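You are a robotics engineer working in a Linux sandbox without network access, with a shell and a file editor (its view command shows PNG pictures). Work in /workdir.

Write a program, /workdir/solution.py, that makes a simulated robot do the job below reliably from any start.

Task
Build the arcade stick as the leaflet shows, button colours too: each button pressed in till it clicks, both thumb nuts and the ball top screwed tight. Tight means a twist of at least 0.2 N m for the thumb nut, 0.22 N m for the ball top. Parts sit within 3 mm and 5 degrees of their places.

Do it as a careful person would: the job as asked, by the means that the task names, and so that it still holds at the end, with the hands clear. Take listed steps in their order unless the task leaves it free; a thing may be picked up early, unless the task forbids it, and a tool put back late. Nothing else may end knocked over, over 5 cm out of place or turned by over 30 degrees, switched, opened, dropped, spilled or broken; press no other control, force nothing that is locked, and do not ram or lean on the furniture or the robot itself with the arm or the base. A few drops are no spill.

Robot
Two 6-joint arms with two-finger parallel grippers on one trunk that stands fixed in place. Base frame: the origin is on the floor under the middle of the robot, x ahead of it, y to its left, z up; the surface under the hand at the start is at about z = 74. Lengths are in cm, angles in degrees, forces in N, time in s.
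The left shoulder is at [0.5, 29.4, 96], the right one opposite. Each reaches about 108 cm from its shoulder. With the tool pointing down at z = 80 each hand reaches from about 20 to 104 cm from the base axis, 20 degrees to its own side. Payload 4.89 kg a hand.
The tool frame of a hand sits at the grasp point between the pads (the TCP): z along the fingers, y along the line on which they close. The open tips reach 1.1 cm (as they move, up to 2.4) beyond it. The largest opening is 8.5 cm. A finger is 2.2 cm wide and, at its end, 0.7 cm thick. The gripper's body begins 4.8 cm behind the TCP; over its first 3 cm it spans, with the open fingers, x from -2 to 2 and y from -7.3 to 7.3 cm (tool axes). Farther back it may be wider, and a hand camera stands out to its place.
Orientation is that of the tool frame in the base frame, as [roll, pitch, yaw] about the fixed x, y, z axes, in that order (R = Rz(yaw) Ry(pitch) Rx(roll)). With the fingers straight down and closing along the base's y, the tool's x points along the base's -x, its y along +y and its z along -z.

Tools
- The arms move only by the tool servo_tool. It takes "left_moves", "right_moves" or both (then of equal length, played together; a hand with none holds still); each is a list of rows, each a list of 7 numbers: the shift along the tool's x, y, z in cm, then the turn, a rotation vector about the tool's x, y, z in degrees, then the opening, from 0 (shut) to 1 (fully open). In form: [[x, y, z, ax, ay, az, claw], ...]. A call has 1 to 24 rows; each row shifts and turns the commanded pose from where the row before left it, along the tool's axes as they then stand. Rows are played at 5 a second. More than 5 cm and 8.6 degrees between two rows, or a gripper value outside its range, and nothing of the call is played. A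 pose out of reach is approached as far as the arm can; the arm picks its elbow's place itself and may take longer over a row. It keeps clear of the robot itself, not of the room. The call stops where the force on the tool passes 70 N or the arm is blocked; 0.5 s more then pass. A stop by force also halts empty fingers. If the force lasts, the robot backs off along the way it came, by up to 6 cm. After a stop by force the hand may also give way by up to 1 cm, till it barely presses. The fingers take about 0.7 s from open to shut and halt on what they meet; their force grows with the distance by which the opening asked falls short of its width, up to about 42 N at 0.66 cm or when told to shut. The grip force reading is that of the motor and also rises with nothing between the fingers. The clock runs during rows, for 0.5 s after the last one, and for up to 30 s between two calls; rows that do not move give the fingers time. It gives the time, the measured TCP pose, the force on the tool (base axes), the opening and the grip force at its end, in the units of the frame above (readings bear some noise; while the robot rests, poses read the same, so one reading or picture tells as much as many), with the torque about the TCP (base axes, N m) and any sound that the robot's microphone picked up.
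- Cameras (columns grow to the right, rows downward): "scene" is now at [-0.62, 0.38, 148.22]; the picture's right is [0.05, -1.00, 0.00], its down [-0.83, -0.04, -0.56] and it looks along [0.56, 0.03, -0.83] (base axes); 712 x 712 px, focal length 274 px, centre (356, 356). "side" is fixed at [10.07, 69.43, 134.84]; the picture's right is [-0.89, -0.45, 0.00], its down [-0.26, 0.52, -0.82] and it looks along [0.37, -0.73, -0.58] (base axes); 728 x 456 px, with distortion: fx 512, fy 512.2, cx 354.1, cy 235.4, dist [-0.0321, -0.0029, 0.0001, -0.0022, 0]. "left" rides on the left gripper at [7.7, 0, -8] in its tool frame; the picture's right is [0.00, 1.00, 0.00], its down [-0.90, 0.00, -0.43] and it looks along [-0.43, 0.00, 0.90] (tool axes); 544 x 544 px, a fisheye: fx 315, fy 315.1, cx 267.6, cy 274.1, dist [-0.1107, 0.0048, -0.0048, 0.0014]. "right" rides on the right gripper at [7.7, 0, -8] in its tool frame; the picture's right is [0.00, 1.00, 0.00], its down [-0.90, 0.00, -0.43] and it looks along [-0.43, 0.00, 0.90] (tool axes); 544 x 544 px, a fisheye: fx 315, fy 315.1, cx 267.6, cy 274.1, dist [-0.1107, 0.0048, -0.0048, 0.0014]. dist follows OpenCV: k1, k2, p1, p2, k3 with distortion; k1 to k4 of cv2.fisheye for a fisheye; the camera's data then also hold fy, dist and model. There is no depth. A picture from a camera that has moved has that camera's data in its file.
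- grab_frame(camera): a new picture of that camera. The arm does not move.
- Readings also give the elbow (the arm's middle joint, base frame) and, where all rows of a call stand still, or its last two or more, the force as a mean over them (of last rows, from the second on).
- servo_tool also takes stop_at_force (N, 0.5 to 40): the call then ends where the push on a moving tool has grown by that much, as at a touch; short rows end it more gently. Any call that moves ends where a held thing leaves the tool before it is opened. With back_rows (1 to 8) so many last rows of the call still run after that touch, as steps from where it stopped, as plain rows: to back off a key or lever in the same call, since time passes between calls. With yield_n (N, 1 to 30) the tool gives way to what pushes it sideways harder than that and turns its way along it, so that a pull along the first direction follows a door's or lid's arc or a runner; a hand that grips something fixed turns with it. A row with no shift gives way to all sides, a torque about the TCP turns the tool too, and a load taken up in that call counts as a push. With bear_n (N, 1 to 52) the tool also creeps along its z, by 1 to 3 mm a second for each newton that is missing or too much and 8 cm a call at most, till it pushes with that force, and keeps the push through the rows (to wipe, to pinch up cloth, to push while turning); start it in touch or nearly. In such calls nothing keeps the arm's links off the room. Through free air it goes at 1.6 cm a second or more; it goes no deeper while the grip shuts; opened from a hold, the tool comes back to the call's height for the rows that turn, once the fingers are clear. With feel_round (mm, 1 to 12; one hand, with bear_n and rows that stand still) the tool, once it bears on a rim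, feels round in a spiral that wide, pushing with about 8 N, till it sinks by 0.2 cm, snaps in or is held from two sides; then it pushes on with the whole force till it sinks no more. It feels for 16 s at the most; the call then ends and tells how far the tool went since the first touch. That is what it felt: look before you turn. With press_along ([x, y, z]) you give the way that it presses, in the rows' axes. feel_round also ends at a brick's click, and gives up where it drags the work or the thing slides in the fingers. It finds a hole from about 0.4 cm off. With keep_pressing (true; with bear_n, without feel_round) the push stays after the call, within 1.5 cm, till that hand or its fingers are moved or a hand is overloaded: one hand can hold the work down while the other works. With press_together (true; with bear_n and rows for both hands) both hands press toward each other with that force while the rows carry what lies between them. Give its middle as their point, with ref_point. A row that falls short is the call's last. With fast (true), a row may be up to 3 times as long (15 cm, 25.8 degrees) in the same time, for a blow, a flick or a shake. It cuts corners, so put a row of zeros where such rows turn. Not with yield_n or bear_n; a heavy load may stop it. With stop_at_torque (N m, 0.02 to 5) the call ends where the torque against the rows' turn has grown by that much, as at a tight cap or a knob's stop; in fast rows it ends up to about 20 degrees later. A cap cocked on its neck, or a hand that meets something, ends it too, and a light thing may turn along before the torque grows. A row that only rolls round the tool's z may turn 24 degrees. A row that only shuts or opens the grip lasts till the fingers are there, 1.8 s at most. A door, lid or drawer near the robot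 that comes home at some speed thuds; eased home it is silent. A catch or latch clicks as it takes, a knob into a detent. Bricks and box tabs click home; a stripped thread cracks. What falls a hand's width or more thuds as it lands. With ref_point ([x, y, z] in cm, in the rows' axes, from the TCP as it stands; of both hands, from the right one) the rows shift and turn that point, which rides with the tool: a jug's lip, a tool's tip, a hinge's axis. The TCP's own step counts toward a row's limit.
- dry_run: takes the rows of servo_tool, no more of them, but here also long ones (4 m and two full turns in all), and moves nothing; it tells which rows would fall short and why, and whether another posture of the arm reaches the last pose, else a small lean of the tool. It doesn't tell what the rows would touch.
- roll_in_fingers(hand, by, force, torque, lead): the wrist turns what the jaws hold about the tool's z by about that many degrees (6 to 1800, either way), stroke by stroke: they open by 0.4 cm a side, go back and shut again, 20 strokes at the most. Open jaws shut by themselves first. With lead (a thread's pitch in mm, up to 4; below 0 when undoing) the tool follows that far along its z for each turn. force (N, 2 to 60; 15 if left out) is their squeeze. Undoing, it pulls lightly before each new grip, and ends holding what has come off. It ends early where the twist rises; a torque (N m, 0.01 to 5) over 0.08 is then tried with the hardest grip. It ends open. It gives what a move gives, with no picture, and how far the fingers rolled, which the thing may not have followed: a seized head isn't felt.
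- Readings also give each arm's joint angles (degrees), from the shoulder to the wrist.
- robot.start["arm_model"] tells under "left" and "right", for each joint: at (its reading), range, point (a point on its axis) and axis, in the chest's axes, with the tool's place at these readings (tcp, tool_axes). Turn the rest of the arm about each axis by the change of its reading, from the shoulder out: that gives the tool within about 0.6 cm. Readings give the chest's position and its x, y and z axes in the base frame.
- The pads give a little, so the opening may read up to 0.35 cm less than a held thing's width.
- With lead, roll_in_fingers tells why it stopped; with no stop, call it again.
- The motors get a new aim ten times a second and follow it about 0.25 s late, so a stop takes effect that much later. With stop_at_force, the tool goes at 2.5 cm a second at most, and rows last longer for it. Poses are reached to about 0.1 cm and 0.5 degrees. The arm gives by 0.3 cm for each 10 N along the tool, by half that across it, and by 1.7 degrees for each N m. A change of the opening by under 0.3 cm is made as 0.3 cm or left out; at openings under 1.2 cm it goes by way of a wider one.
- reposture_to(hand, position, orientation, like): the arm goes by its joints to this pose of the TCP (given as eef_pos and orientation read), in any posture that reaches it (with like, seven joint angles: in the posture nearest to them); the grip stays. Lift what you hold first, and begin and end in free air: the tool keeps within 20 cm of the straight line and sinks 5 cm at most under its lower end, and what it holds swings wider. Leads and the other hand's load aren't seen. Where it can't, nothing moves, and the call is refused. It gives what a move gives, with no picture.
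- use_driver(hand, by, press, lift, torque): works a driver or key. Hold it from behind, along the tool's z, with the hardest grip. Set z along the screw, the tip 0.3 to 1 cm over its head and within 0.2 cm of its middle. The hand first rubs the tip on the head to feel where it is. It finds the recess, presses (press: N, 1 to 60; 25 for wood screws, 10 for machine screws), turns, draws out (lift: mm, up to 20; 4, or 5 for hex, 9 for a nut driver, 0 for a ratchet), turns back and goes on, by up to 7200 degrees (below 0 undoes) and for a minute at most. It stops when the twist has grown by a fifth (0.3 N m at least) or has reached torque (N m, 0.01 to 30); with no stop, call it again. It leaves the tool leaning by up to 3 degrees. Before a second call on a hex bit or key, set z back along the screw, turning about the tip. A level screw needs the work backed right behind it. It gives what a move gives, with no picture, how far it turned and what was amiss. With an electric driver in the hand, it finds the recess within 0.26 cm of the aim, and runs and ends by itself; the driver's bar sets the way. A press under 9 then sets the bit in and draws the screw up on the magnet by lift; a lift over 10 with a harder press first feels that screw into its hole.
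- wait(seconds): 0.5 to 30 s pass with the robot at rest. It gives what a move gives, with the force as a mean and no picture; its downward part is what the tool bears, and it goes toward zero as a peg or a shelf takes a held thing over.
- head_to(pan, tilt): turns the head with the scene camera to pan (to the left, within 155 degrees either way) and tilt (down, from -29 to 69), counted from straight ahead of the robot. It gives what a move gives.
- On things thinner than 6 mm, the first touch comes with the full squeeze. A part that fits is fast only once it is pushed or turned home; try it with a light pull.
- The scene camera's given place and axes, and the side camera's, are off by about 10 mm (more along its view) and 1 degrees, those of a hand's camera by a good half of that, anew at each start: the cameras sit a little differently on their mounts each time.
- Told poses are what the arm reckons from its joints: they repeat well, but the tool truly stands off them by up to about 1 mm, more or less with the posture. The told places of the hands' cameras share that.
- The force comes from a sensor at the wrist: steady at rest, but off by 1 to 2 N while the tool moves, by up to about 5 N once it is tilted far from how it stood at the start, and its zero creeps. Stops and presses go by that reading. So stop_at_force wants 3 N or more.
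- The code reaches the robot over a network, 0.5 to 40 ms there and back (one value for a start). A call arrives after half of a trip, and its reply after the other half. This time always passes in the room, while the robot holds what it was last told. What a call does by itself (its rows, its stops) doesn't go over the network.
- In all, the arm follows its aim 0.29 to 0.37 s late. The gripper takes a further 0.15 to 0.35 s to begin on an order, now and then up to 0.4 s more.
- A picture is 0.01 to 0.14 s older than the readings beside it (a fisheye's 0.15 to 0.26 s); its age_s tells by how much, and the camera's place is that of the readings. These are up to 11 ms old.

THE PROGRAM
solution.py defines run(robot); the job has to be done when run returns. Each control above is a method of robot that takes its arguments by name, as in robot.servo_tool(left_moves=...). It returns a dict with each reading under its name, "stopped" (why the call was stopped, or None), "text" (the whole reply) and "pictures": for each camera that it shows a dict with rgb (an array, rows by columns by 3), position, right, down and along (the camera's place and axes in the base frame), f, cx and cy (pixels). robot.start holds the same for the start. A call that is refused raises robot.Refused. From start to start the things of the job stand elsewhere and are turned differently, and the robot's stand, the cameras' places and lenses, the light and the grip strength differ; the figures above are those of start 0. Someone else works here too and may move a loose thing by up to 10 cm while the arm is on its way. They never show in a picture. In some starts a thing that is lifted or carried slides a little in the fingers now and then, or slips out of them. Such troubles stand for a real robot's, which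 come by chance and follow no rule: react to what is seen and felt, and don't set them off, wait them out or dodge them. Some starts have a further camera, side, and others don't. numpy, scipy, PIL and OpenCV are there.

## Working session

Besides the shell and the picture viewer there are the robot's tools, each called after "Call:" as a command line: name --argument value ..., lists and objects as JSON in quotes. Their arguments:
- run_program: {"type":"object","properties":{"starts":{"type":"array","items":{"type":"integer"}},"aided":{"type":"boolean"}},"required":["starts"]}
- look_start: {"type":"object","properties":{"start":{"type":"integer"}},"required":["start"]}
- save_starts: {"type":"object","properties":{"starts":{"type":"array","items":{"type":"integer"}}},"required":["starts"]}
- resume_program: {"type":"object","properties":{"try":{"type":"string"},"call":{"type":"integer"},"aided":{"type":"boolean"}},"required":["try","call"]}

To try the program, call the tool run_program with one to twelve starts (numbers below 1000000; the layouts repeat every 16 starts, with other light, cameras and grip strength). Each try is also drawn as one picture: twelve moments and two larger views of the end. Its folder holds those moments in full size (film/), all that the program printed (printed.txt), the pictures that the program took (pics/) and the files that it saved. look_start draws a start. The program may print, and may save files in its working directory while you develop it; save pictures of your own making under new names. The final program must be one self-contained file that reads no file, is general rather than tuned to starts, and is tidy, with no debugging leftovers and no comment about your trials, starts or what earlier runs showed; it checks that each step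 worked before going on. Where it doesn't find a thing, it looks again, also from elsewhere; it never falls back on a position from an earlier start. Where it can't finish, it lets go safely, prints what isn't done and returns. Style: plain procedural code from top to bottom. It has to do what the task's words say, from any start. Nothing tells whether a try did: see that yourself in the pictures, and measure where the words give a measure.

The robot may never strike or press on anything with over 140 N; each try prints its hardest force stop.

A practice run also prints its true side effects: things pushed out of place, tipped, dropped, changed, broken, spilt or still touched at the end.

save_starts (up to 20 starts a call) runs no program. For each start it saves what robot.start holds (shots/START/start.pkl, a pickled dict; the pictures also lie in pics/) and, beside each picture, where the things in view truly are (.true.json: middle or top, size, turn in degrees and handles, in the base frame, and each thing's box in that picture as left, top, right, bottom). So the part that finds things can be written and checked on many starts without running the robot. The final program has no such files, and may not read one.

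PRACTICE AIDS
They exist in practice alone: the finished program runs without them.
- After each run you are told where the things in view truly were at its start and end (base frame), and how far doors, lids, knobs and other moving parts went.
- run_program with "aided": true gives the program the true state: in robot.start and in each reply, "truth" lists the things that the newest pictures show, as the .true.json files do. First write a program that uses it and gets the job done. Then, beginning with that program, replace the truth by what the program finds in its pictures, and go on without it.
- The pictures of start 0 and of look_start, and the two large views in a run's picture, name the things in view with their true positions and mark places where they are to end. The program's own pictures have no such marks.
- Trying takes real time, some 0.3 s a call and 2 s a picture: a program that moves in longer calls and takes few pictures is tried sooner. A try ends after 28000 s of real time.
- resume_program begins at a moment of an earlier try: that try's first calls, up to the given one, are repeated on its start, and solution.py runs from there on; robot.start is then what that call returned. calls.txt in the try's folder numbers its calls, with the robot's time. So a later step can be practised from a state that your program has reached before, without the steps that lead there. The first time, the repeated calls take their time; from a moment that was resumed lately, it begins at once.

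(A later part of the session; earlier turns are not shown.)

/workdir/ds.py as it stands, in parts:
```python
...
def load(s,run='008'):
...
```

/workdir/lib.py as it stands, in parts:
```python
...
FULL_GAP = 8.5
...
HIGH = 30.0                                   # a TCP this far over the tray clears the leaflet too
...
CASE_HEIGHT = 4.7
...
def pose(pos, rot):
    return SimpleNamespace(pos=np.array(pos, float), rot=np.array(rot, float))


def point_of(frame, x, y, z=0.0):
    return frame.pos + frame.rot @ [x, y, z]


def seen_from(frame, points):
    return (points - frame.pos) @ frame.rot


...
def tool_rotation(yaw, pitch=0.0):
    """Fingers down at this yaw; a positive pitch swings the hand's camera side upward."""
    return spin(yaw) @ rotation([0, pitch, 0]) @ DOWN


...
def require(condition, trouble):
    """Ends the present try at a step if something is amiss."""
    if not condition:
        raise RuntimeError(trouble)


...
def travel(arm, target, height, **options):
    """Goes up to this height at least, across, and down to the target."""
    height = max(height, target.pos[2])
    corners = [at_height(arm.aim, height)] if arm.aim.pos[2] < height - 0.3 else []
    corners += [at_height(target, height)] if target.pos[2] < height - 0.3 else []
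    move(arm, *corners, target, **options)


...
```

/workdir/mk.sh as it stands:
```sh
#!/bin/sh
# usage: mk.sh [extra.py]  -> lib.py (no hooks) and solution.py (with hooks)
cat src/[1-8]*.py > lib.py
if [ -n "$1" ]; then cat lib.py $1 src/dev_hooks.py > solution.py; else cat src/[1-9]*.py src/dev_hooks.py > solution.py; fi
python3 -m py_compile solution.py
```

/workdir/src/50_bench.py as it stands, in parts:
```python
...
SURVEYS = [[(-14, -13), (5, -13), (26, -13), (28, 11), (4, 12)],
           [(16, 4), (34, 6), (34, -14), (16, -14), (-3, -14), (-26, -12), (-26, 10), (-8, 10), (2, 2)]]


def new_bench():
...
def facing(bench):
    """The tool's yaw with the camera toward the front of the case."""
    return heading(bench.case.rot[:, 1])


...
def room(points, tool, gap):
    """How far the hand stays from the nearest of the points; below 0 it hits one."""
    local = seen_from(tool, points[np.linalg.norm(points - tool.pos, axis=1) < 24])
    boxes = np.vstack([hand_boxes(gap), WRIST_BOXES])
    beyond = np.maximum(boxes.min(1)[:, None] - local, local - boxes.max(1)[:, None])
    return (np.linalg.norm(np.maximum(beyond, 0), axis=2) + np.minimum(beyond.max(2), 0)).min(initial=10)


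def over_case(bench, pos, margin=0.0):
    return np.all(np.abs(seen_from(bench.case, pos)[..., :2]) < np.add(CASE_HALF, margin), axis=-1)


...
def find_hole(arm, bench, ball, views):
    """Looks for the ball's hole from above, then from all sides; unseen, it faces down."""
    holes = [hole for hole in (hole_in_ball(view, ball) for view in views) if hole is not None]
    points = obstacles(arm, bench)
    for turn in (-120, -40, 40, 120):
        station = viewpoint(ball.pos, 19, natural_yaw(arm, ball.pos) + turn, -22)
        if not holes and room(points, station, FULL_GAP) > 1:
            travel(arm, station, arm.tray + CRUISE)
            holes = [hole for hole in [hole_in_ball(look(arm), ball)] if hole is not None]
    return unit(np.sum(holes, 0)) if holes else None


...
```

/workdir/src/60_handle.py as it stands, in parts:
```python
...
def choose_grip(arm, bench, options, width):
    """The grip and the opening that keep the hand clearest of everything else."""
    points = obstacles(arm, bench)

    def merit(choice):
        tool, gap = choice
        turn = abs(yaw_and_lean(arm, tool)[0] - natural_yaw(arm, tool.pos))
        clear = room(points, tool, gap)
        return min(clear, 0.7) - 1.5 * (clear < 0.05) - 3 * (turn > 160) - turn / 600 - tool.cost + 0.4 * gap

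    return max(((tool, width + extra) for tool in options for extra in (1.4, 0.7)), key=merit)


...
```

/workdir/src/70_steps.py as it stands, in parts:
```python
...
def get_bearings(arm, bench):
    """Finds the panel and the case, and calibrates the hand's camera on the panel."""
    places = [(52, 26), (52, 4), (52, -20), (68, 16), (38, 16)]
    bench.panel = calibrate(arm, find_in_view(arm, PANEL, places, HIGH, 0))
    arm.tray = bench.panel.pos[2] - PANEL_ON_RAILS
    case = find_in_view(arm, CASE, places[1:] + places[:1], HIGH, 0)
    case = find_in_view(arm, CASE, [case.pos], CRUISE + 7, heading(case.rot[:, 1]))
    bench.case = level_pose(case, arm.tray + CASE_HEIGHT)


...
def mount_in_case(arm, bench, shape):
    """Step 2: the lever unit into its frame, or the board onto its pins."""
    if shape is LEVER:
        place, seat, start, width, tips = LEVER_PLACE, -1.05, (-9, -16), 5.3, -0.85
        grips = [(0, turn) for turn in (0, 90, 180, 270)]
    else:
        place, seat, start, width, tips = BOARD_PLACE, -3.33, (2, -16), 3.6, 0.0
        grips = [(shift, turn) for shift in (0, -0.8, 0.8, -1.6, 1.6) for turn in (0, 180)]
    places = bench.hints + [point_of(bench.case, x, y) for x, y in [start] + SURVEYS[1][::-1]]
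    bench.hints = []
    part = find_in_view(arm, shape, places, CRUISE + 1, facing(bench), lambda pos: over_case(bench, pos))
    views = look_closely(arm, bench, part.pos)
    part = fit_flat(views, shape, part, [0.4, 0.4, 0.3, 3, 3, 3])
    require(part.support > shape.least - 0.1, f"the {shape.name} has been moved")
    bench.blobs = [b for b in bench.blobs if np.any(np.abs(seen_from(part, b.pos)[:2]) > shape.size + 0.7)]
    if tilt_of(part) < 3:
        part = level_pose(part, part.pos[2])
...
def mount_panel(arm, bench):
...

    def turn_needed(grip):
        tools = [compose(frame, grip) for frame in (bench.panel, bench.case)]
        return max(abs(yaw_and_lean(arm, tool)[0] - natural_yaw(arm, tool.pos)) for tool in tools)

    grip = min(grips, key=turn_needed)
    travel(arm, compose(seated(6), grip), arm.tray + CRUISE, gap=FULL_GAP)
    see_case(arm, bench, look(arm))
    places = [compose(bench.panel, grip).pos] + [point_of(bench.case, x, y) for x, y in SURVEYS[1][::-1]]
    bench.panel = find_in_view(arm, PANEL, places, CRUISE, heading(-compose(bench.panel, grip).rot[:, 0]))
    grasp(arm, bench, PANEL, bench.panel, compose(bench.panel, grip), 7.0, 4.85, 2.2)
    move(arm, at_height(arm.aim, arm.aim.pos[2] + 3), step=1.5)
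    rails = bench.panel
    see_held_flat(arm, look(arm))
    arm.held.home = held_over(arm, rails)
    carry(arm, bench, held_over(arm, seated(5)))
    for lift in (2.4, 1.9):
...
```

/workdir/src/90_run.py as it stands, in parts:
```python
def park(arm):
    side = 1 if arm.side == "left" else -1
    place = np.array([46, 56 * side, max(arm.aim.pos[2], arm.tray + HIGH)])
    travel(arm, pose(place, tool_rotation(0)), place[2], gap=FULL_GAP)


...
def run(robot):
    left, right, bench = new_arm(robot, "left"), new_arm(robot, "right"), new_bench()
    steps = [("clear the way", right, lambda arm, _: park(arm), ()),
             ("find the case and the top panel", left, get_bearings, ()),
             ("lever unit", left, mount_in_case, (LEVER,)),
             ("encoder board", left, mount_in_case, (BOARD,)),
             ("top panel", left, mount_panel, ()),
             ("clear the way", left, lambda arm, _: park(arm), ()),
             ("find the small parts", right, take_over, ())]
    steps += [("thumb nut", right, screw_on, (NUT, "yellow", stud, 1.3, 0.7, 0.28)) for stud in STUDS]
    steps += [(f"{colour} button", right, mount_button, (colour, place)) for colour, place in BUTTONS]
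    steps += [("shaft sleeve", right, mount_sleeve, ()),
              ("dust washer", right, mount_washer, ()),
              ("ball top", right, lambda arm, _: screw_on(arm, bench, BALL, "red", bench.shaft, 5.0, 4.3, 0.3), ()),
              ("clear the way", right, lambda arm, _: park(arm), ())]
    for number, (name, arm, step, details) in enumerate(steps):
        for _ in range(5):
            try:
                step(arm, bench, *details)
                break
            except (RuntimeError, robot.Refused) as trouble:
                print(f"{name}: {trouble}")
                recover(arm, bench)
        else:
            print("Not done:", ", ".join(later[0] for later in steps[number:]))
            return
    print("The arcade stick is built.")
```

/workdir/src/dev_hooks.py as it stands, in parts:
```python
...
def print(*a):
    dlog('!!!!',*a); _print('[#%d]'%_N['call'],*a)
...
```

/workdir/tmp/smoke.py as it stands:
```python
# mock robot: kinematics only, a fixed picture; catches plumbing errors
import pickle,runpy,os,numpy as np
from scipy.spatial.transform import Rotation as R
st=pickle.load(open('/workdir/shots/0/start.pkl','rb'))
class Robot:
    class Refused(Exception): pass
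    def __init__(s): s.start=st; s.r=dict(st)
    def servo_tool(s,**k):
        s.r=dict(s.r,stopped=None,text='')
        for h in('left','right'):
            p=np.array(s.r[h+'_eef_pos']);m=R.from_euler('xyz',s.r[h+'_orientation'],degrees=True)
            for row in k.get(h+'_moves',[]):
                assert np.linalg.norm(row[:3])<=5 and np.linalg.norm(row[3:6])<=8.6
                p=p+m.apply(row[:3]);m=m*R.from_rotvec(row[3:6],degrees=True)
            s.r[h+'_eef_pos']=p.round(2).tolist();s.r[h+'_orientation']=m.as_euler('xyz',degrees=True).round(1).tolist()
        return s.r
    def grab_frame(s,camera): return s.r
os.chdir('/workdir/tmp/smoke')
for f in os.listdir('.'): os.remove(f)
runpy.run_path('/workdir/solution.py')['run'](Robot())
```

Call:
run_program --starts '[32,34,36,40]' --aided true

```text
start 32: the program ran to its end; ended at 9 s after 5 calls; force stops 0; side effects: none; picture: runs/010_start32/film.png
truly, at the start (base frame, cm): encoder board middle [40.0, 3.5, 75.2], turned -90.0 degrees; lever unit middle [34.6, 13.3, 78.6], turned -5.0 degrees; top panel middle [51.5, 30.5, 76.6], turned 0.0 degrees; shaft sleeve middle [44.1, -3.2, 76.2], turned 37.0 degrees; dust washer middle [44.2, -26.5, 75.7], turned -90.0 degrees; thumb nut middle [43.8, -20.5, 75.3], turned -55.0 degrees; thumb nut middle [36.4, -7.7, 75.3], turned -123.0 degrees; ball top middle [35.3, -17.8, 76.3], turned -64.0 degrees; blue arcade button middle [56.6, -20.0, 76.0], turned -90.0 degrees; blue arcade button middle [47.3, -31.7, 76.0], turned 79.0 degrees; red arcade button middle [62.8, -13.5, 76.0], turned -90.0 degrees; red arcade button middle [50.4, -20.0, 76.0], turned -90.0 degrees; yellow arcade button middle [72.2, -23.4,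 75.4], turned -12.0 degrees; yellow arcade button middle [48.1, -12.9, 76.0], turned -173.0 degrees; green arcade button middle [56.6, -26.5, 76.0], turned -90.0 degrees; green arcade button middle [62.8, -20.0, 76.0], turned -90.0 degrees
truly, at the end (base frame, cm): encoder board middle [40.0, 3.5, 75.2], turned -90.0 degrees; lever unit middle [34.6, 13.3, 78.6], turned -5.0 degrees; top panel middle [51.5, 30.5, 76.6], turned 0.0 degrees; shaft sleeve middle [44.1, -3.2, 76.2], turned 37.0 degrees; dust washer middle [44.2, -26.5, 75.7], turned -90.0 degrees; thumb nut middle [43.8, -20.5, 75.3], turned -55.0 degrees; thumb nut middle [36.4, -7.7, 75.3], turned -123.0 degrees; ball top middle [35.3, -17.8, 76.3], turned -64.0 degrees; blue arcade button middle [56.6, -20.0, 76.0], turned -90.0 degrees; blue arcade button middle [47.3, -31.7, 76.0], turned 79.0 degrees; red arcade button middle [62.8, -13.5, 76.0], turned -90.0 degrees; red arcade button middle [50.4, -20.0, 76.0], turned -90.0 degrees; yellow arcade button middle [72.2, -23.4, 75.4], turned -12.0 degrees; yellow arcade button middle [48.1, -12.9, 76.0], turned -173.0 degrees; green arcade button middle [56.6, -26.5, 76.0], turned -90.0 degrees; green arcade button middle [62.8, -20.0, 76.0], turned -90.0 degrees
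[#1] clear the way: the hand did not get to its place
[#2] clear the way: the hand did not get to its place
[#3] clear the way: the hand did not get to its place
[#4] clear the way: the hand did not get to its place
[#5] clear the way: the hand did not get to its place
[#5] Not done: clear the way, find the case and the top panel, lever unit, encoder board, top panel, clear the way, find the small parts, thumb nut, thumb nut, white button, black button, white button, blue button, red button, yellow button, green button, blue button, red button, yellow button, green button, shaft sleeve, dust washer, ball top, clear the way
[#5] cpu 1 s, real 9 s

start 34: the program ran to its end; ended at 8 s after 5 calls; force stops 0; side effects: none; picture: runs/010_start34/film.png
truly, at the start (base frame, cm): encoder board middle [43.5, 9.0, 75.2], turned -110.0 degrees; lever unit middle [43.3, 21.3, 78.6], turned 75.0 degrees; top panel middle [51.5, 35.5, 76.6], turned 0.0 degrees; shaft sleeve middle [31.9, -12.0, 74.6], turned -86.0 degrees; dust washer middle [44.2, -21.5, 75.7], turned -90.0 degrees; thumb nut middle [32.9, -6.3, 75.0], turned 36.0 degrees; thumb nut middle [37.0, -1.0, 75.3], turned -90.0 degrees; ball top middle [34.4, -20.1, 76.3], turned -110.0 degrees; blue arcade button middle [45.4, -15.0, 76.0], turned 88.0 degrees; blue arcade button middle [41.9, -31.2, 75.7], turned 172.0 degrees; red arcade button middle [60.9, -11.7, 76.0], turned 163.0 degrees; red arcade button middle [34.7, 6.2, 76.0], turned -167.0 degrees; yellow arcade button middle [68.8, -28.0, 75.6], turned -125.0 degrees; yellow arcade button middle [48.6, -6.8, 76.0], turned -95.0 degrees; green arcade button middle [56.6, -18.8, 76.0], turned -15.0 degrees; green arcade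 button middle [54.0, -12.8, 76.0], turned -117.0 degrees
truly, at the end (base frame, cm): encoder board middle [43.5, 9.0, 75.2], turned -110.0 degrees; lever unit middle [43.3, 21.3, 78.6], turned 75.0 degrees; top panel middle [51.5, 35.5, 76.6], turned 0.0 degrees; shaft sleeve middle [31.9, -12.0, 74.6], turned -86.0 degrees; dust washer middle [44.2, -21.5, 75.7], turned -90.0 degrees; thumb nut middle [32.9, -6.3, 75.0], turned 36.0 degrees; thumb nut middle [37.0, -1.0, 75.3], turned -90.0 degrees; ball top middle [34.4, -20.1, 76.3], turned -110.0 degrees; blue arcade button middle [45.4, -15.0, 76.0], turned 88.0 degrees; blue arcade button middle [41.9, -31.2, 75.7], turned 172.0 degrees; red arcade button middle [60.9, -11.7, 76.0], turned 163.0 degrees; red arcade button middle [34.7, 6.2, 76.0], turned -167.0 degrees; yellow arcade button middle [68.8, -28.0, 75.6], turned -125.0 degrees; yellow arcade button middle [48.6, -6.8, 76.0], turned -95.0 degrees; green arcade button middle [56.6, -18.8, 76.0], turned -15.0 degrees; green arcade button middle [54.0, -12.8, 76.0], turned -117.0 degrees
[#1] clear the way: the hand did not get to its place
[#2] clear the way: the hand did not get to its place
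[#3] clear the way: the hand did not get to its place
[#4] clear the way: the hand did not get to its place
[#5] clear the way: the hand did not get to its place
[#5] Not done: clear the way, find the case and the top panel, lever unit, encoder board, top panel, clear the way, find the small parts, thumb nut, thumb nut, white button, black button, white button, blue button, red button, yellow button, green button, blue button, red button, yellow button, green button, shaft sleeve, dust washer, ball top, clear the way
[#5] cpu 1 s, real 8 s

start 36: the program ran to its end; ended at 7 s after 5 calls; force stops 0; side effects: none; picture: runs/010_start36/film.png
truly, at the start (base frame, cm): encoder board middle [40.0, 3.5, 75.2], turned -90.0 degrees; lever unit middle [43.5, 11.8, 78.6], turned -9.0 degrees; top panel middle [51.5, 30.5, 76.6], turned 0.0 degrees; shaft sleeve middle [35.7, -0.8, 76.2], turned -177.0 degrees; dust washer middle [44.2, -26.5, 75.7], turned -90.0 degrees; thumb nut middle [45.1, -0.3, 75.3], turned -160.0 degrees; thumb nut middle [32.9, -5.5, 75.0], turned -67.0 degrees; ball top middle [34.0, -21.3, 76.3], turned -63.0 degrees; blue arcade button middle [56.6, -20.0, 76.0], turned -90.0 degrees; blue arcade button middle [50.4, -26.5, 76.0], turned -90.0 degrees; red arcade button middle [64.8, -12.0, 76.0], turned 148.0 degrees; red arcade button middle [50.4, -20.0, 76.0], turned -90.0 degrees; yellow arcade button middle [63.7, -32.2, 76.0], turned -14.0 degrees; yellow arcade button middle [50.4, -13.5, 76.0], turned -90.0 degrees; green arcade button middle [56.6, -26.5, 76.0], turned -90.0 degrees; green arcade button middle [34.7, -15.4, 76.0], turned 162.0 degrees
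truly, at the end (base frame, cm): encoder board middle [40.0, 3.5, 75.2], turned -90.0 degrees; lever unit middle [43.5, 11.8, 78.6], turned -9.0 degrees; top panel middle [51.5, 30.5, 76.6], turned 0.0 degrees; shaft sleeve middle [35.7, -0.8, 76.2], turned -177.0 degrees; dust washer middle [44.2, -26.5, 75.7], turned -90.0 degrees; thumb nut middle [45.1, -0.3, 75.3], turned -160.0 degrees; thumb nut middle [32.9, -5.5, 75.0], turned -67.0 degrees; ball top middle [34.0, -21.3, 76.3], turned -63.0 degrees; blue arcade button middle [56.6, -20.0, 76.0], turned -90.0 degrees; blue arcade button middle [50.4, -26.5, 76.0], turned -90.0 degrees; red arcade button middle [64.8, -12.0, 76.0], turned 148.0 degrees; red arcade button middle [50.4, -20.0, 76.0], turned -90.0 degrees; yellow arcade button middle [63.7, -32.2, 76.0], turned -14.0 degrees; yellow arcade button middle [50.4, -13.5, 76.0], turned -90.0 degrees; green arcade button middle [56.6, -26.5, 76.0], turned -90.0 degrees; green arcade button middle [34.7, -15.4, 76.0], turned 162.0 degrees
[#1] clear the way: the hand did not get to its place
[#2] clear the way: the hand did not get to its place
[#3] clear the way: the hand did not get to its place
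[#4] clear the way: the hand did not get to its place
[#5] clear the way: the hand did not get to its place
[#5] Not done: clear the way, find the case and the top panel, lever unit, encoder board, top panel, clear the way, find the small parts, thumb nut, thumb nut, white button, black button, white button, blue button, red button, yellow button, green button, blue button, red button, yellow button, green button, shaft sleeve, dust washer, ball top, clear the way
[#5] cpu 1 s, real 6 s

start 40: the program ran to its end; ended at 10 s after 5 calls; force stops 0; side effects: pressed on wallx- with the arm or base; picture: runs/010_start40/film.png
truly, at the start (base frame, cm): encoder board middle [30.3, 7.1, 75.2], turned 96.0 degrees; lever unit middle [25.6, 22.2, 78.6], turned -33.0 degrees; top panel middle [41.5, 35.5, 76.6], turned 0.0 degrees; shaft sleeve middle [58.2, -0.1, 74.6], turned -100.0 degrees; dust washer middle [34.2, -21.5, 75.7], turned -90.0 degrees; thumb nut middle [40.5, -5.6, 75.3], turned -41.0 degrees; thumb nut middle [29.0, -0.3, 75.3], turned -161.0 degrees; ball top middle [24.7, -12.3, 76.3], turned 135.0 degrees; blue arcade button middle [46.6, -15.0, 76.0], turned -90.0 degrees; blue arcade button middle [23.7, -21.8, 76.0], turned 103.0 degrees; red arcade button middle [40.8, -11.3, 76.0], turned 101.0 degrees; red arcade button middle [40.8, -16.4, 76.0], turned -176.0 degrees; yellow arcade button middle [55.4, -21.6, 76.0], turned 145.0 degrees; yellow arcade button middle [22.5, 7.2, 75.8], turned 95.0 degrees; green arcade button middle [46.6, -21.5, 76.0], turned -90.0 degrees; green arcade button middle [57.5, -15.4, 75.8], turned 165.0 degrees
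truly, at the end (base frame, cm): encoder board middle [30.3, 7.1, 75.2], turned 96.0 degrees; lever unit middle [25.6, 22.2, 78.6], turned -33.0 degrees; top panel middle [41.5, 35.5, 76.6], turned 0.0 degrees; shaft sleeve middle [58.2, -0.1, 74.6], turned -100.0 degrees; dust washer middle [34.2, -21.5, 75.7], turned -90.0 degrees; thumb nut middle [40.5, -5.6, 75.3], turned -41.0 degrees; thumb nut middle [29.0, -0.3, 75.3], turned -161.0 degrees; ball top middle [24.7, -12.3, 76.3], turned 135.0 degrees; blue arcade button middle [46.6, -15.0, 76.0], turned -90.0 degrees; blue arcade button middle [23.7, -21.8, 76.0], turned 103.0 degrees; red arcade button middle [40.8, -11.3, 76.0], turned 101.0 degrees; red arcade button middle [40.8, -16.4, 76.0], turned -176.0 degrees; yellow arcade button middle [55.4, -21.6, 76.0], turned 145.0 degrees; yellow arcade button middle [22.5, 7.2, 75.8], turned 95.0 degrees; green arcade button middle [46.6, -21.5, 76.0], turned -90.0 degrees; green arcade button middle [57.5, -15.4, 75.8], turned 165.0 degrees
[#1] clear the way: the hand did not get to its place
[#2] clear the way: the hand did not get to its place
[#3] clear the way: the hand did not get to its place
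[#4] clear the way: the hand did not get to its place
[#5] clear the way: the hand did not get to its place
[#5] Not done: clear the way, find the case and the top panel, lever unit, encoder board, top panel, clear the way, find the small parts, thumb nut, thumb nut, white button, black button, white button, blue button, red button, yellow button, green button, blue button, red button, yellow button, green button, shaft sleeve, dust washer, ball top, clear the way
[#5] cpu 1 s, real 10 s
```

```bash
cd /workdir && for s in 32 34 36 40; do grep '^#' runs/010_start$s/log.txt | head -2 | cut -c1-420; done; grep -n "def park" -A6 exp2.py exp1.py | head -30; grep -h '^#[12] ' runs/008_start24/log.txt | cut -c1-200; python3 - <<'E'
import pickle
for s in range(16):
    st=pickle.load(open(f'/workdir/shots/{s}/start.pkl','rb'))
    print(s,st['left_eef_pos'],st['right_eef_pos'],st['right_joint angles'],st['right_elbow'],list(st['pictures']))
E
```

```text
#1 2/2 R move<travel<park  [48.08, -52.42, 104.67] [179.6, 0.3, -179.5] F [0.7, 1.4, 0.7] Tz 0.0 g 8.53 0.0 the right forearm leant on something, up to 45 N | stops so far: 1 | stopped in row 9 (right hand): the arm was blocked (forearm on something outside); the commanded pose is now the measured one
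#2 4/3 R move<travel<park  [47.77, -51.59, 104.61] [179.7, 0.2, -179.4] F [0.2, -0.4, -0.2] Tz 0.02 g 8.53 0.1 the right forearm leant on something, up to 51 N | hardest press of base, trunk or arm so far: 47 N | stops so far: 2 | stopped in row 2 (right hand): the arm was blocked (forearm on something outside); the commanded pose is now the measured one
#1 1/1 R move<travel<park  [47.13, -45.47, 109.05] [179.8, 0.3, -179.4] F [-0.2, -1.0, -0.5] Tz 0.01 g 8.52 0.0 the right forearm leant on something, up to 61 N | stops so far: 1 | stopped in row 4 (right hand): the arm was blocked (forearm on something outside); the commanded pose is now the measured one
#2 3/2 R move<travel<park  [47.09, -44.65, 108.93] [180.0, 0.2, -179.2] F [-0.1, -0.5, -0.3] Tz 0.01 g 8.52 0.0 the right forearm leant on something, up to 67 N | hardest press of base, trunk or arm so far: 66 N | stops so far: 2 | stopped in row 2 (right hand): the arm was blocked (forearm on something outside); the commanded pose is now the measured one
#1 2/1 R move<travel<park  [51.65, -51.65, 104.56] [179.9, 0.2, -179.9] F [-0.4, 0.4, 0.9] Tz -0.01 g 8.53 0.0 the right forearm leant on something, up to 23 N | stops so far: 1 | stopped in row 5 (right hand): the arm was blocked; the commanded pose is now the measured one
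#2 3/3 R move<travel<park  [50.85, -50.95, 104.59] [-179.7, 0.1, -179.8] F [0.3, -0.2, 0.7] Tz 0.0 g 8.53 0.2 the right forearm leant on something, up to 41 N | hardest press of base, trunk or arm so far: 38 N | stops so far: 2 | stopped in row 2 (right hand): the arm was blocked (forearm on something outside); the commanded pose is now the measured one
#1 2/2 R move<travel<park  [49.39, -44.02, 104.58] [179.9, 0.1, -179.5] F [0.1, -0.2, -0.4] Tz 0.01 g 8.52 0.2 the right forearm leant on something, up to 42 N | stops so far: 1 | stopped in row 6 (right hand): the arm was blocked (forearm on something outside); the commanded pose is now the measured one
#2 4/4 R move<travel<park  [48.98, -44.02, 104.65] [179.9, 0.2, -179.2] F [0.2, -0.4, -0.4] Tz 0.0 g 8.52 0.0 the right forearm leant on something, up to 42 N | stops so far: 2 | stopped in row 3 (right hand): the arm was blocked (forearm on something outside); the commanded pose is now the measured one
#1 2/2 R move  [53.96, -44.33, 105.14] [179.6, 0.5, -179.9] F [0.5, 0.0, 0.4] Tz -0.01 g 8.52 0.0 the right forearm leant on something, up to 29 N | stops so far: 1 | stopped in row 6 (right hand): th
#2 3/4 L move<overview  [51.94, 21.97, 103.96] [-179.9, 0.0, -179.8] F [-0.6, 0.5, -0.1] Tz 0.01 g 8.52 0.2 the right forearm leant on something, up to 11 N | stops so far: 1
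0 [55.77, 5.61, 108.82] [52.66, -31.95, 103.67] [-4.1, -2.7, 0.0, 108.4, 106.0, 90.2, -4.2] [3.99, -41.2, 138.5] ['scene', 'right', 'left', 'side']
1 [55.98, 3.24, 104.34] [49.58, -55.53, 101.99] [-34.4, -5.0, 0.0, 113.1, 108.2, 90.0, -34.4] [3.4, -39.29, 138.31] ['scene', 'right', 'left', 'side']
2 [55.63, 7.01, 106.54] [55.45, -29.09, 104.25] [-0.5, 2.0, 0.0, 102.8, 104.7, 90.1, -0.5] [7.51, -41.3, 138.52] ['scene', 'right', 'left', 'side']
3 [55.38, 8.61, 104.0] [59.04, -43.75, 100.93] [-16.5, 6.0, 0.0, 103.6, 109.6, 90.0, -16.5] [10.39, -42.6, 138.3] ['scene', 'right', 'left', 'side']
4 [54.58, 12.8, 103.98] [61.92, -47.98, 109.35] [-19.9, 7.7, 0.0, 89.1, 96.8, 90.0, -19.9] [11.61, -43.31, 138.09] ['scene', 'right', 'left', 'side']
5 [65.45, 10.99, 101.13] [62.89, -38.96, 99.57] [-10.6, 11.8, 0.0, 98.8, 110.6, 90.0, -10.6] [14.69, -42.9, 137.59] ['scene', 'right', 'left', 'side']
6 [54.53, 12.63, 107.06] [44.29, -34.36, 106.28] [-8.8, -16.4, 0.0, 115.7, 99.3, 90.0, -8.8] [-5.8, -39.5, 136.8] ['scene', 'right', 'left', 'side']
7 [55.39, 8.42, 102.05] [53.14, -33.68, 107.6] [-6.3, -3.6, 0.0, 103.3, 99.6, 90.0, -6.3] [3.39, -41.0, 138.41] ['scene', 'right', 'left', 'side']
8 [63.48, 16.92, 99.43] [50.83, -37.17, 99.49] [-11.2, -4.5, 0.0, 116.5, 112.0, 90.0, -11.2] [2.9, -40.71, 138.42] ['scene', 'right', 'left', 'side']
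9 [55.54, 7.39, 104.81] [53.31, -48.85, 109.51] [-24.6, -4.2, 0.0, 101.0, 96.9, 90.0, -24.5] [3.5, -40.11, 138.4] ['scene', 'right', 'left', 'side']
10 [53.5, 16.74, 108.98] [61.87, -35.38, 100.14] [-7.0, 10.6, 0.0, 99.5, 110.1, 90.0, -7.0] [13.8, -42.29, 137.82] ['scene', 'right', 'left', 'side']
11 [55.07, 10.39, 104.74] [45.87, -32.22, 102.12] [-5.3, -11.9, 0.0, 118.6, 106.7, 90.0, -5.3] [-2.6, -40.49, 137.59] ['scene', 'right', 'left', 'side']
12 [54.75, 12.0, 107.27] [57.66, -38.08, 108.37] [-10.6, 1.7, 0.0, 97.0, 98.8, 90.1, -10.7] [7.41, -41.5, 138.52] ['scene', 'right', 'left', 'side']
13 [54.92, 11.18, 105.95] [50.65, -32.46, 103.91] [-5.0, -5.7, 0.0, 110.8, 105.1, 90.0, -5.0] [1.9, -40.88, 138.3] ['scene', 'right', 'left', 'side']
14 [55.57, 7.3, 106.92] [46.51, -31.28, 108.25] [-3.9, -12.5, 0.0, 109.9, 97.4, 90.0, -3.9] [-3.09, -40.69, 137.51] ['scene', 'right', 'left', 'side']
15 [54.86, 11.49, 104.65] [59.69, -37.14, 104.41] [-9.2, 5.7, 0.0, 98.6, 104.4, 90.1, -9.2] [10.29, -42.01, 138.28] ['scene', 'right', 'left', 'side']
```

View /workdir/runs/010_start40/film.png

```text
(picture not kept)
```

```bash
cd /workdir && grep -c "leant\|blocked" runs/00[78]*/log.txt | tr '\n' ' '; echo; grep -h "stopped in row.*blocked" runs/00[78]*/log.txt | cut -c1-130; grep -n "56\|55\|50" exp2.py | head; grep -h "^#.* L move " runs/008_start18/log.txt | tail -2 | cut -c1-150; python3 - <<'E'
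import pickle,numpy as np
st=pickle.load(open(f'/workdir/shots/0/start.pkl','rb'))
m=st['arm_model']['right']
for k in m: print(k,np.round(m[k],1).tolist())
E
```

```text
runs/007_start0/log.txt:0 runs/007_start1/log.txt:0 runs/007_start6/log.txt:0 runs/008_start18/log.txt:21 runs/008_start19/log.txt:0 runs/008_start20/log.txt:0 runs/008_start21/log.txt:4 runs/008_start23/log.txt:10 runs/008_start24/log.txt:21 runs/008_start26/log.txt:21 runs/008_start27/log.txt:6 runs/008_start28/log.txt:1 runs/008_start29/log.txt:1 runs/008_start30/log.txt:21 runs/008_start31/log.txt:1 
#1 2/2 R move  [49.08, -45.08, 104.99] [179.7, 0.2, -179.8] F [0.1, 0.4, 0.4] Tz 0.01 g 8.53 0.0 the right forearm leant on someth
#1 2/2 R move  [49.48, -45.01, 102.9] [179.8, 0.5, -179.8] F [1.0, 0.7, -0.1] Tz -0.02 g 8.51 0.1 the right forearm leant on somet
#1 1/2 R move  [46.88, -45.49, 103.71] [179.7, 0.5, -179.5] F [0.0, -0.1, 0.0] Tz 0.01 g 8.51 0.0 the right forearm leant on somet
#1 2/2 R move  [53.96, -44.33, 105.14] [179.6, 0.5, -179.9] F [0.5, 0.0, 0.4] Tz -0.01 g 8.52 0.0 the right forearm leant on somet
#1 2/2 R move  [48.21, -45.21, 104.3] [179.6, 0.5, -179.9] F [0.2, 0.1, 0.9] Tz -0.01 g 8.53 0.1 the right forearm leant on someth
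#1 1/1 R move  [58.84, -44.0, 107.42] [-180.0, 0.3, -179.9] F [0.4, 0.7, -0.2] Tz 0.0 g 8.52 0.1 the right forearm leant on someth
#1 2/2 R move  [47.65, -44.23, 104.39] [179.6, 0.5, -179.5] F [0.2, -0.9, -0.6] Tz 0.02 g 8.51 0.1 the right forearm leant on some
#1 2/2 R move  [45.43, -44.64, 103.88] [179.8, 0.3, -179.7] F [0.7, -0.4, 0.6] Tz 0.0 g 8.53 0.0 the right forearm leant on someth
#1 2/2 R move  [45.4, -45.91, 104.47] [179.6, 0.3, -179.1] F [2.1, 4.7, 0.9] Tz 0.0 g 8.52 0.0 the right forearm leant on somethin
#1 2/3 R move  [45.11, -44.72, 104.68] [179.6, 0.1, -179.7] F [0.4, 0.0, 0.1] Tz 0.01 g 8.5 0.1 the right forearm leant on somethi
13:    case=pose(o+[56,5,79.3],spin(-90));dlog('case',fp(case))
22:    move(L,P([40,55,100],0));move(R,P([45,-20,100],0));move(R,P(p0.pos+[0,0,15],0))
#4 5/8 L move  [51.49, 35.45, 91.85] [-179.9, 0.0, -179.9] F [-0.2, -0.1, -0.1] Tz 0.0 g 8.53 0.0 the right forearm leant on something, up to 17 N | s
#37 50/98 L move  [39.9, 55.01, 100.0] [180.0, 0.0, -179.9] F [0.1, 0.2, 0.1] Tz 0.0 g 8.53 0.1 the right forearm leant on something, up to 19 N | sto
at [-4.1, -2.7, 0.0, 108.4, 106.0, 90.2, -4.2]
range [[-170.0, 170.0], [-95.0, 112.0], [0.0, 0.0], [2.0, 164.0], [-66.0, 273.0], [-170.0, 170.0], [-175.0, 175.0]]
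point [[6.0, -42.0, 0.0], [7.0, -28.2, 0.0], [7.0, -28.2, 0.0], [4.0, -41.2, 42.4], [41.7, -43.8, 31.8], [42.6, -31.2, 31.8], [52.6, -31.9, 21.9]]
axis [[0.0, 0.0, 1.0], [0.1, 1.0, 0.0], [0.0, 0.0, 0.0], [0.1, 1.0, 0.0], [-0.1, -1.0, 0.0], [-1.0, 0.1, -0.0], [0.0, -0.0, -1.0]]Traceback (most recent call last):
  File "<stdin>", line 4, in <module>
    return _wrapfunc(a, 'round', decimals=decimals, out=out)
    return _wrapit(obj, method, *args, **kwds)
    result = getattr(arr, method)(*args, **kwds)
numpy._core._exceptions._UFuncOutputCastingError: Cannot cast ufunc 'multiply' output from dtype('float64') to dtype('bool') with casting rule 'same_kind'
```

View /workdir/start0/pics/000_side.png

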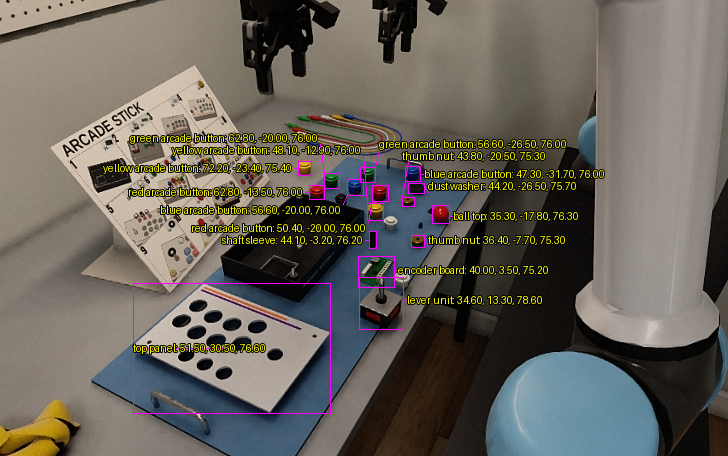

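```bash
cd /workdir && python3 - <<'E'
def sub(p,*pairs):
    s=open(p).read()
    for a,b in zip(pairs[::2],pairs[1::2]):
        assert s.count(a)==1,(p,a,s.count(a))
        s=s.replace(a,b)
    open(p,'w').write(s)
open('ed.py','w').write('''def sub(p,*pairs):
    p='/workdir/src/'+p;s=open(p).read()
    for a,b in zip(pairs[::2],pairs[1::2]):
        assert s.count(a)==1,(p,a,s.count(a))
        s=s.replace(a,b)
    open(p,'w').write(s)
''')
sub('src/90_run.py','''def park(arm):
    side = 1 if arm.side == "left" else -1
    place = np.array([46, 56 * side, max(arm.aim.pos[2], arm.tray + HIGH)])
    travel(arm, pose(place, tool_rotation(0)), place[2], gap=FULL_GAP)
''','''def park(arm, bench):
    place = point_of(bench.case, -46 if arm.side == "left" else 30, -8, HIGH - CASE_HEIGHT)
    travel(arm, pose(place, tool_rotation(facing(bench))), place[2], gap=FULL_GAP)
''','''[("clear the way", right, lambda arm, _: park(arm), ()),
             ("find the case''','''[("find the case''','left, lambda arm, _: park(arm), ())','left, park, ())','right, lambda arm, _: park(arm), ())','right, park, ())')
sub('src/70_steps.py','(52, -20), (68, 16)','(52, -8), (68, 16)',
'[start] + SURVEYS[1][::-1]]','[start] + LEFT_PLACES]','for x, y in SURVEYS[1][::-1]]','for x, y in LEFT_PLACES]')
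sub('src/50_bench.py','''(-8, 10), (2, 2)]]
''','''(-8, 10), (2, 2)]]
LEFT_PLACES = [(-20, -14), (-3, -16), (12, -14), (-28, -4), (-24, 8), (14, 2)]
''','''def over_case(''','''def off_the_wall(bench, tool):
    """Whether the forearm keeps clear of the wall at the table's right end."""
    return seen_from(bench.case, point_of(tool, 0, 0, -24))[0] < 50


def over_case(''','''room(points, station, FULL_GAP) > 1:''','''room(points, station, FULL_GAP) > 1 and off_the_wall(bench, station):''')
sub('src/60_handle.py','''    return max(((tool, width + extra) for tool in options for extra in (1.4, 0.7)), key=merit)
''','''    choices = [(tool, width + extra) for tool in options if off_the_wall(bench, tool) for extra in (1.4, 0.7)]
    require(choices, "the part is too close to the wall")
    return max(choices, key=merit)
''')
E
./mk.sh; OMP_NUM_THREADS=1 timeout 300 python3 tmp/smoke.py | head -2; rm -rf runs/010*
```

```text
[#18] find the case and the top panel: the views of the panel disagree
[#36] find the case and the top panel: the views of the panel disagree
```

Call:
run_program --starts '[32,34,36,40]' --aided true

```text
start 32: the program ran to its end; ended at 770 s after 236 calls; force stops 0; side effects: none; picture: runs/011_start32/film.png
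truly, at the start (base frame, cm): encoder board middle [40.0, 3.5, 75.2], turned -90.0 degrees; lever unit middle [34.6, 13.3, 78.6], turned -5.0 degrees; top panel middle [51.5, 30.5, 76.6], turned 0.0 degrees; shaft sleeve middle [44.1, -3.2, 76.2], turned 37.0 degrees; dust washer middle [44.2, -26.5, 75.7], turned -90.0 degrees; thumb nut middle [43.8, -20.5, 75.3], turned -55.0 degrees; thumb nut middle [36.4, -7.7, 75.3], turned -123.0 degrees; ball top middle [35.3, -17.8, 76.3], turned -64.0 degrees; blue arcade button middle [56.6, -20.0, 76.0], turned -90.0 degrees; blue arcade button middle [47.3, -31.7, 76.0], turned 79.0 degrees; red arcade button middle [62.8, -13.5, 76.0], turned -90.0 degrees; red arcade button middle [50.4, -20.0, 76.0], turned -90.0 degrees; yellow arcade button middle [72.2, -23.4, 75.4], turned -12.0 degrees; yellow arcade button middle [48.1, -12.9, 76.0], turned -173.0 degrees; green arcade button middle [56.6, -26.5, 76.0], turned -90.0 degrees; green arcade button middle [62.8, -20.0, 76.0], turned -90.0 degrees
truly, at the end (base frame, cm): encoder board middle [56.0, 1.0, 76.4], turned -90.0 degrees; lever unit middle [55.4, 12.5, 79.3], turned 0.0 degrees; top panel middle [56.0, 4.9, 79.5], turned -90.0 degrees; shaft sleeve middle [44.1, -3.2, 76.2], turned 37.0 degrees; dust washer middle [44.2, -26.5, 75.7], turned -90.0 degrees; thumb nut middle [49.7, 15.8, 80.4], turned -79.0 degrees; thumb nut middle [62.3, -5.8, 80.4], turned -173.0 degrees; ball top middle [35.3, -17.8, 76.3], turned -64.0 degrees; blue arcade button middle [56.6, -20.0, 76.0], turned -90.0 degrees; blue arcade button middle [47.3, -31.7, 76.0], turned 79.0 degrees; red arcade button middle [62.8, -13.5, 76.0], turned -90.0 degrees; red arcade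 button middle [50.4, -20.0, 76.0], turned -90.0 degrees; yellow arcade button middle [72.2, -23.4, 75.4], turned -12.0 degrees; yellow arcade button middle [48.1, -12.9, 76.0], turned -173.0 degrees; green arcade button middle [56.6, -26.5, 76.0], turned -90.0 degrees; green arcade button middle [62.8, -20.0, 76.0], turned -90.0 degrees
[#177] white button: the hand did not get to its place
[#186] white button: the fingers did not shut on the small button
[#200] white button: the small button did not go in
[#216] white button: the small button did not go in
[#232] white button: the small button did not go in
[#236] Not done: white button, black button, white button, blue button, red button, yellow button, green button, blue button, red button, yellow button, green button, shaft sleeve, dust washer, ball top, clear the way
[#236] cpu 33 s, real 1173 s

start 34: the program ran to its end; ended at 168 s after 110 calls; force stops 0; side effects: none; picture: runs/011_start34/film.png
truly, at the start (base frame, cm): encoder board middle [43.5, 9.0, 75.2], turned -110.0 degrees; lever unit middle [43.3, 21.3, 78.6], turned 75.0 degrees; top panel middle [51.5, 35.5, 76.6], turned 0.0 degrees; shaft sleeve middle [31.9, -12.0, 74.6], turned -86.0 degrees; dust washer middle [44.2, -21.5, 75.7], turned -90.0 degrees; thumb nut middle [32.9, -6.3, 75.0], turned 36.0 degrees; thumb nut middle [37.0, -1.0, 75.3], turned -90.0 degrees; ball top middle [34.4, -20.1, 76.3], turned -110.0 degrees; blue arcade button middle [45.4, -15.0, 76.0], turned 88.0 degrees; blue arcade button middle [41.9, -31.2, 75.7], turned 172.0 degrees; red arcade button middle [60.9, -11.7, 76.0], turned 163.0 degrees; red arcade button middle [34.7, 6.2, 76.0], turned -167.0 degrees; yellow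 arcade button middle [68.8, -28.0, 75.6], turned -125.0 degrees; yellow arcade button middle [48.6, -6.8, 76.0], turned -95.0 degrees; green arcade button middle [56.6, -18.8, 76.0], turned -15.0 degrees; green arcade button middle [54.0, -12.8, 76.0], turned -117.0 degrees
truly, at the end (base frame, cm): encoder board middle [43.5, 9.0, 75.2], turned -110.0 degrees; lever unit middle [43.3, 21.3, 78.6], turned 75.0 degrees; top panel middle [51.5, 35.5, 76.6], turned 0.0 degrees; shaft sleeve middle [31.9, -12.0, 74.6], turned -86.0 degrees; dust washer middle [44.2, -21.5, 75.7], turned -90.0 degrees; thumb nut middle [32.9, -6.3, 75.0], turned 36.0 degrees; thumb nut middle [37.0, -1.0, 75.3], turned -90.0 degrees; ball top middle [34.4, -20.1, 76.3], turned -110.0 degrees; blue arcade button middle [45.4, -15.0, 76.0], turned 88.0 degrees; blue arcade button middle [41.9, -31.2, 75.7], turned 172.0 degrees; red arcade button middle [60.9, -11.7, 76.0], turned 163.0 degrees; red arcade button middle [34.7, 6.2, 76.0], turned -167.0 degrees; yellow arcade button middle [68.8, -28.0, 75.6], turned -125.0 degrees; yellow arcade button middle [48.6, -6.8, 76.0], turned -95.0 degrees; green arcade button middle [56.6, -18.8, 76.0], turned -15.0 degrees; green arcade button middle [54.0, -12.8, 76.0], turned -117.0 degrees
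[#22] find the case and the top panel: the case was not found
[#44] find the case and the top panel: the case was not found
[#66] find the case and the top panel: the case was not found
[#88] find the case and the top panel: the case was not found
[#110] find the case and the top panel: the case was not found
[#110] Not done: find the case and the top panel, lever unit, encoder board, top panel, clear the way, find the small parts, thumb nut, thumb nut, white button, black button, white button, blue button, red button, yellow button, green button, blue button, red button, yellow button, green button, shaft sleeve, dust washer, ball top, clear the way
[#110] cpu 15 s, real 182 s

start 36: the program ran to its end; ended at 829 s after 255 calls; force stops 0; side effects: none; picture: runs/011_start36/film.png
truly, at the start (base frame, cm): encoder board middle [40.0, 3.5, 75.2], turned -90.0 degrees; lever unit middle [43.5, 11.8, 78.6], turned -9.0 degrees; top panel middle [51.5, 30.5, 76.6], turned 0.0 degrees; shaft sleeve middle [35.7, -0.8, 76.2], turned -177.0 degrees; dust washer middle [44.2, -26.5, 75.7], turned -90.0 degrees; thumb nut middle [45.1, -0.3, 75.3], turned -160.0 degrees; thumb nut middle [32.9, -5.5, 75.0], turned -67.0 degrees; ball top middle [34.0, -21.3, 76.3], turned -63.0 degrees; blue arcade button middle [56.6, -20.0, 76.0], turned -90.0 degrees; blue arcade button middle [50.4, -26.5, 76.0], turned -90.0 degrees; red arcade button middle [64.8, -12.0, 76.0], turned 148.0 degrees; red arcade button middle [50.4, -20.0, 76.0], turned -90.0 degrees; yellow arcade button middle [63.7, -32.2, 76.0], turned -14.0 degrees; yellow arcade button middle [50.4, -13.5, 76.0], turned -90.0 degrees; green arcade button middle [56.6, -26.5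, 76.0], turned -90.0 degrees; green arcade button middle [34.7, -15.4, 76.0], turned 162.0 degrees
truly, at the end (base frame, cm): encoder board middle [55.9, 1.0, 76.4], turned -90.0 degrees; lever unit middle [55.5, 12.5, 79.3], turned 1.0 degrees; top panel middle [56.0, 4.9, 79.5], turned -90.0 degrees; shaft sleeve middle [35.7, -0.8, 76.2], turned -177.0 degrees; dust washer middle [44.2, -26.5, 75.7], turned -90.0 degrees; thumb nut middle [49.7, 15.8, 80.4], turned 169.0 degrees; thumb nut middle [62.2, -5.9, 80.4], turned -60.0 degrees; ball top middle [34.0, -21.3, 76.3], turned -63.0 degrees; blue arcade button middle [56.6, -20.0, 76.0], turned -90.0 degrees; blue arcade button middle [50.4, -26.5, 76.0], turned -90.0 degrees; red arcade button middle [64.8, -12.0, 76.0], turned 148.0 degrees; red arcade button middle [50.4, -20.0, 76.0], turned -90.0 degrees; yellow arcade button middle [63.7, -32.2, 76.0], turned -14.0 degrees; yellow arcade button middle [50.4, -13.5, 76.0], turned -90.0 degrees; green arcade button middle [56.6, -26.5, 76.0], turned -90.0 degrees; green arcade button middle [34.7, -15.4, 76.0], turned 162.0 degrees
[#28] lever unit: the lever unit has been moved
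[#196] white button: the hand did not get to its place
[#205] white button: the fingers did not shut on the small button
[#219] white button: the small button did not go in
[#235] white button: the small button did not go in
[#251] white button: the small button did not go in
[#255] Not done: white button, black button, white button, blue button, red button, yellow button, green button, blue button, red button, yellow button, green button, shaft sleeve, dust washer, ball top, clear the way
[#255] cpu 41 s, real 1267 s

start 40: the program ran to its end; ended at 829 s after 262 calls; force stops 0; side effects: none; picture: runs/011_start40/film.png
truly, at the start (base frame, cm): encoder board middle [30.3, 7.1, 75.2], turned 96.0 degrees; lever unit middle [25.6, 22.2, 78.6], turned -33.0 degrees; top panel middle [41.5, 35.5, 76.6], turned 0.0 degrees; shaft sleeve middle [58.2, -0.1, 74.6], turned -100.0 degrees; dust washer middle [34.2, -21.5, 75.7], turned -90.0 degrees; thumb nut middle [40.5, -5.6, 75.3], turned -41.0 degrees; thumb nut middle [29.0, -0.3, 75.3], turned -161.0 degrees; ball top middle [24.7, -12.3, 76.3], turned 135.0 degrees; blue arcade button middle [46.6, -15.0, 76.0], turned -90.0 degrees; blue arcade button middle [23.7, -21.8, 76.0], turned 103.0 degrees; red arcade button middle [40.8, -11.3, 76.0], turned 101.0 degrees; red arcade button middle [40.8, -16.4, 76.0], turned -176.0 degrees; yellow arcade button middle [55.4, -21.6, 76.0], turned 145.0 degrees; yellow arcade button middle [22.5, 7.2, 75.8], turned 95.0 degrees; green arcade button middle [46.6, -21.5, 76.0], turned -90.0 degrees; green arcade button middle [57.5, -15.4, 75.8], turned 165.0 degrees
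truly, at the end (base frame, cm): encoder board middle [46.0, 6.0, 76.4], turned -90.0 degrees; lever unit middle [45.5, 17.5, 79.3], turned 0.0 degrees; top panel middle [46.0, 10.0, 79.5], turned -90.0 degrees; shaft sleeve middle [58.2, -0.1, 74.6], turned -100.0 degrees; dust washer middle [34.2, -21.5, 75.7], turned -90.0 degrees; thumb nut middle [39.7, 20.8, 80.4], turned -165.0 degrees; thumb nut middle [52.2, -0.8, 80.4], turned 149.0 degrees; ball top middle [24.7, -12.3, 76.3], turned 135.0 degrees; blue arcade button middle [46.6, -15.0, 76.0], turned -90.0 degrees; blue arcade button middle [23.7, -21.8, 76.0], turned 103.0 degrees; red arcade button middle [40.8, -11.3, 76.0], turned 101.0 degrees; red arcade button middle [40.8, -16.4, 76.0], turned -176.0 degrees; yellow arcade button middle [55.4, -21.6, 76.0], turned 145.0 degrees; yellow arcade button middle [22.4, 7.2, 75.7], turned 96.0 degrees; green arcade button middle [46.6, -21.5, 76.0], turned -90.0 degrees; green arcade button middle [57.7, -15.4, 75.7], turned 167.0 degrees
[#46] lever unit: the lever unit did not go in
[#47] While clearing the hand: the hand did not get to its place
[#203] white button: the hand did not get to its place
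[#212] white button: the fingers did not shut on the small button
[#226] white button: the small button did not go in
[#242] white button: the small button did not go in
[#258] white button: the small button did not go in
[#262] Not done: white button, black button, white button, blue button, red button, yellow button, green button, blue button, red button, yellow button, green button, shaft sleeve, dust washer, ball top, clear the way
[#262] cpu 41 s, real 1279 s
```

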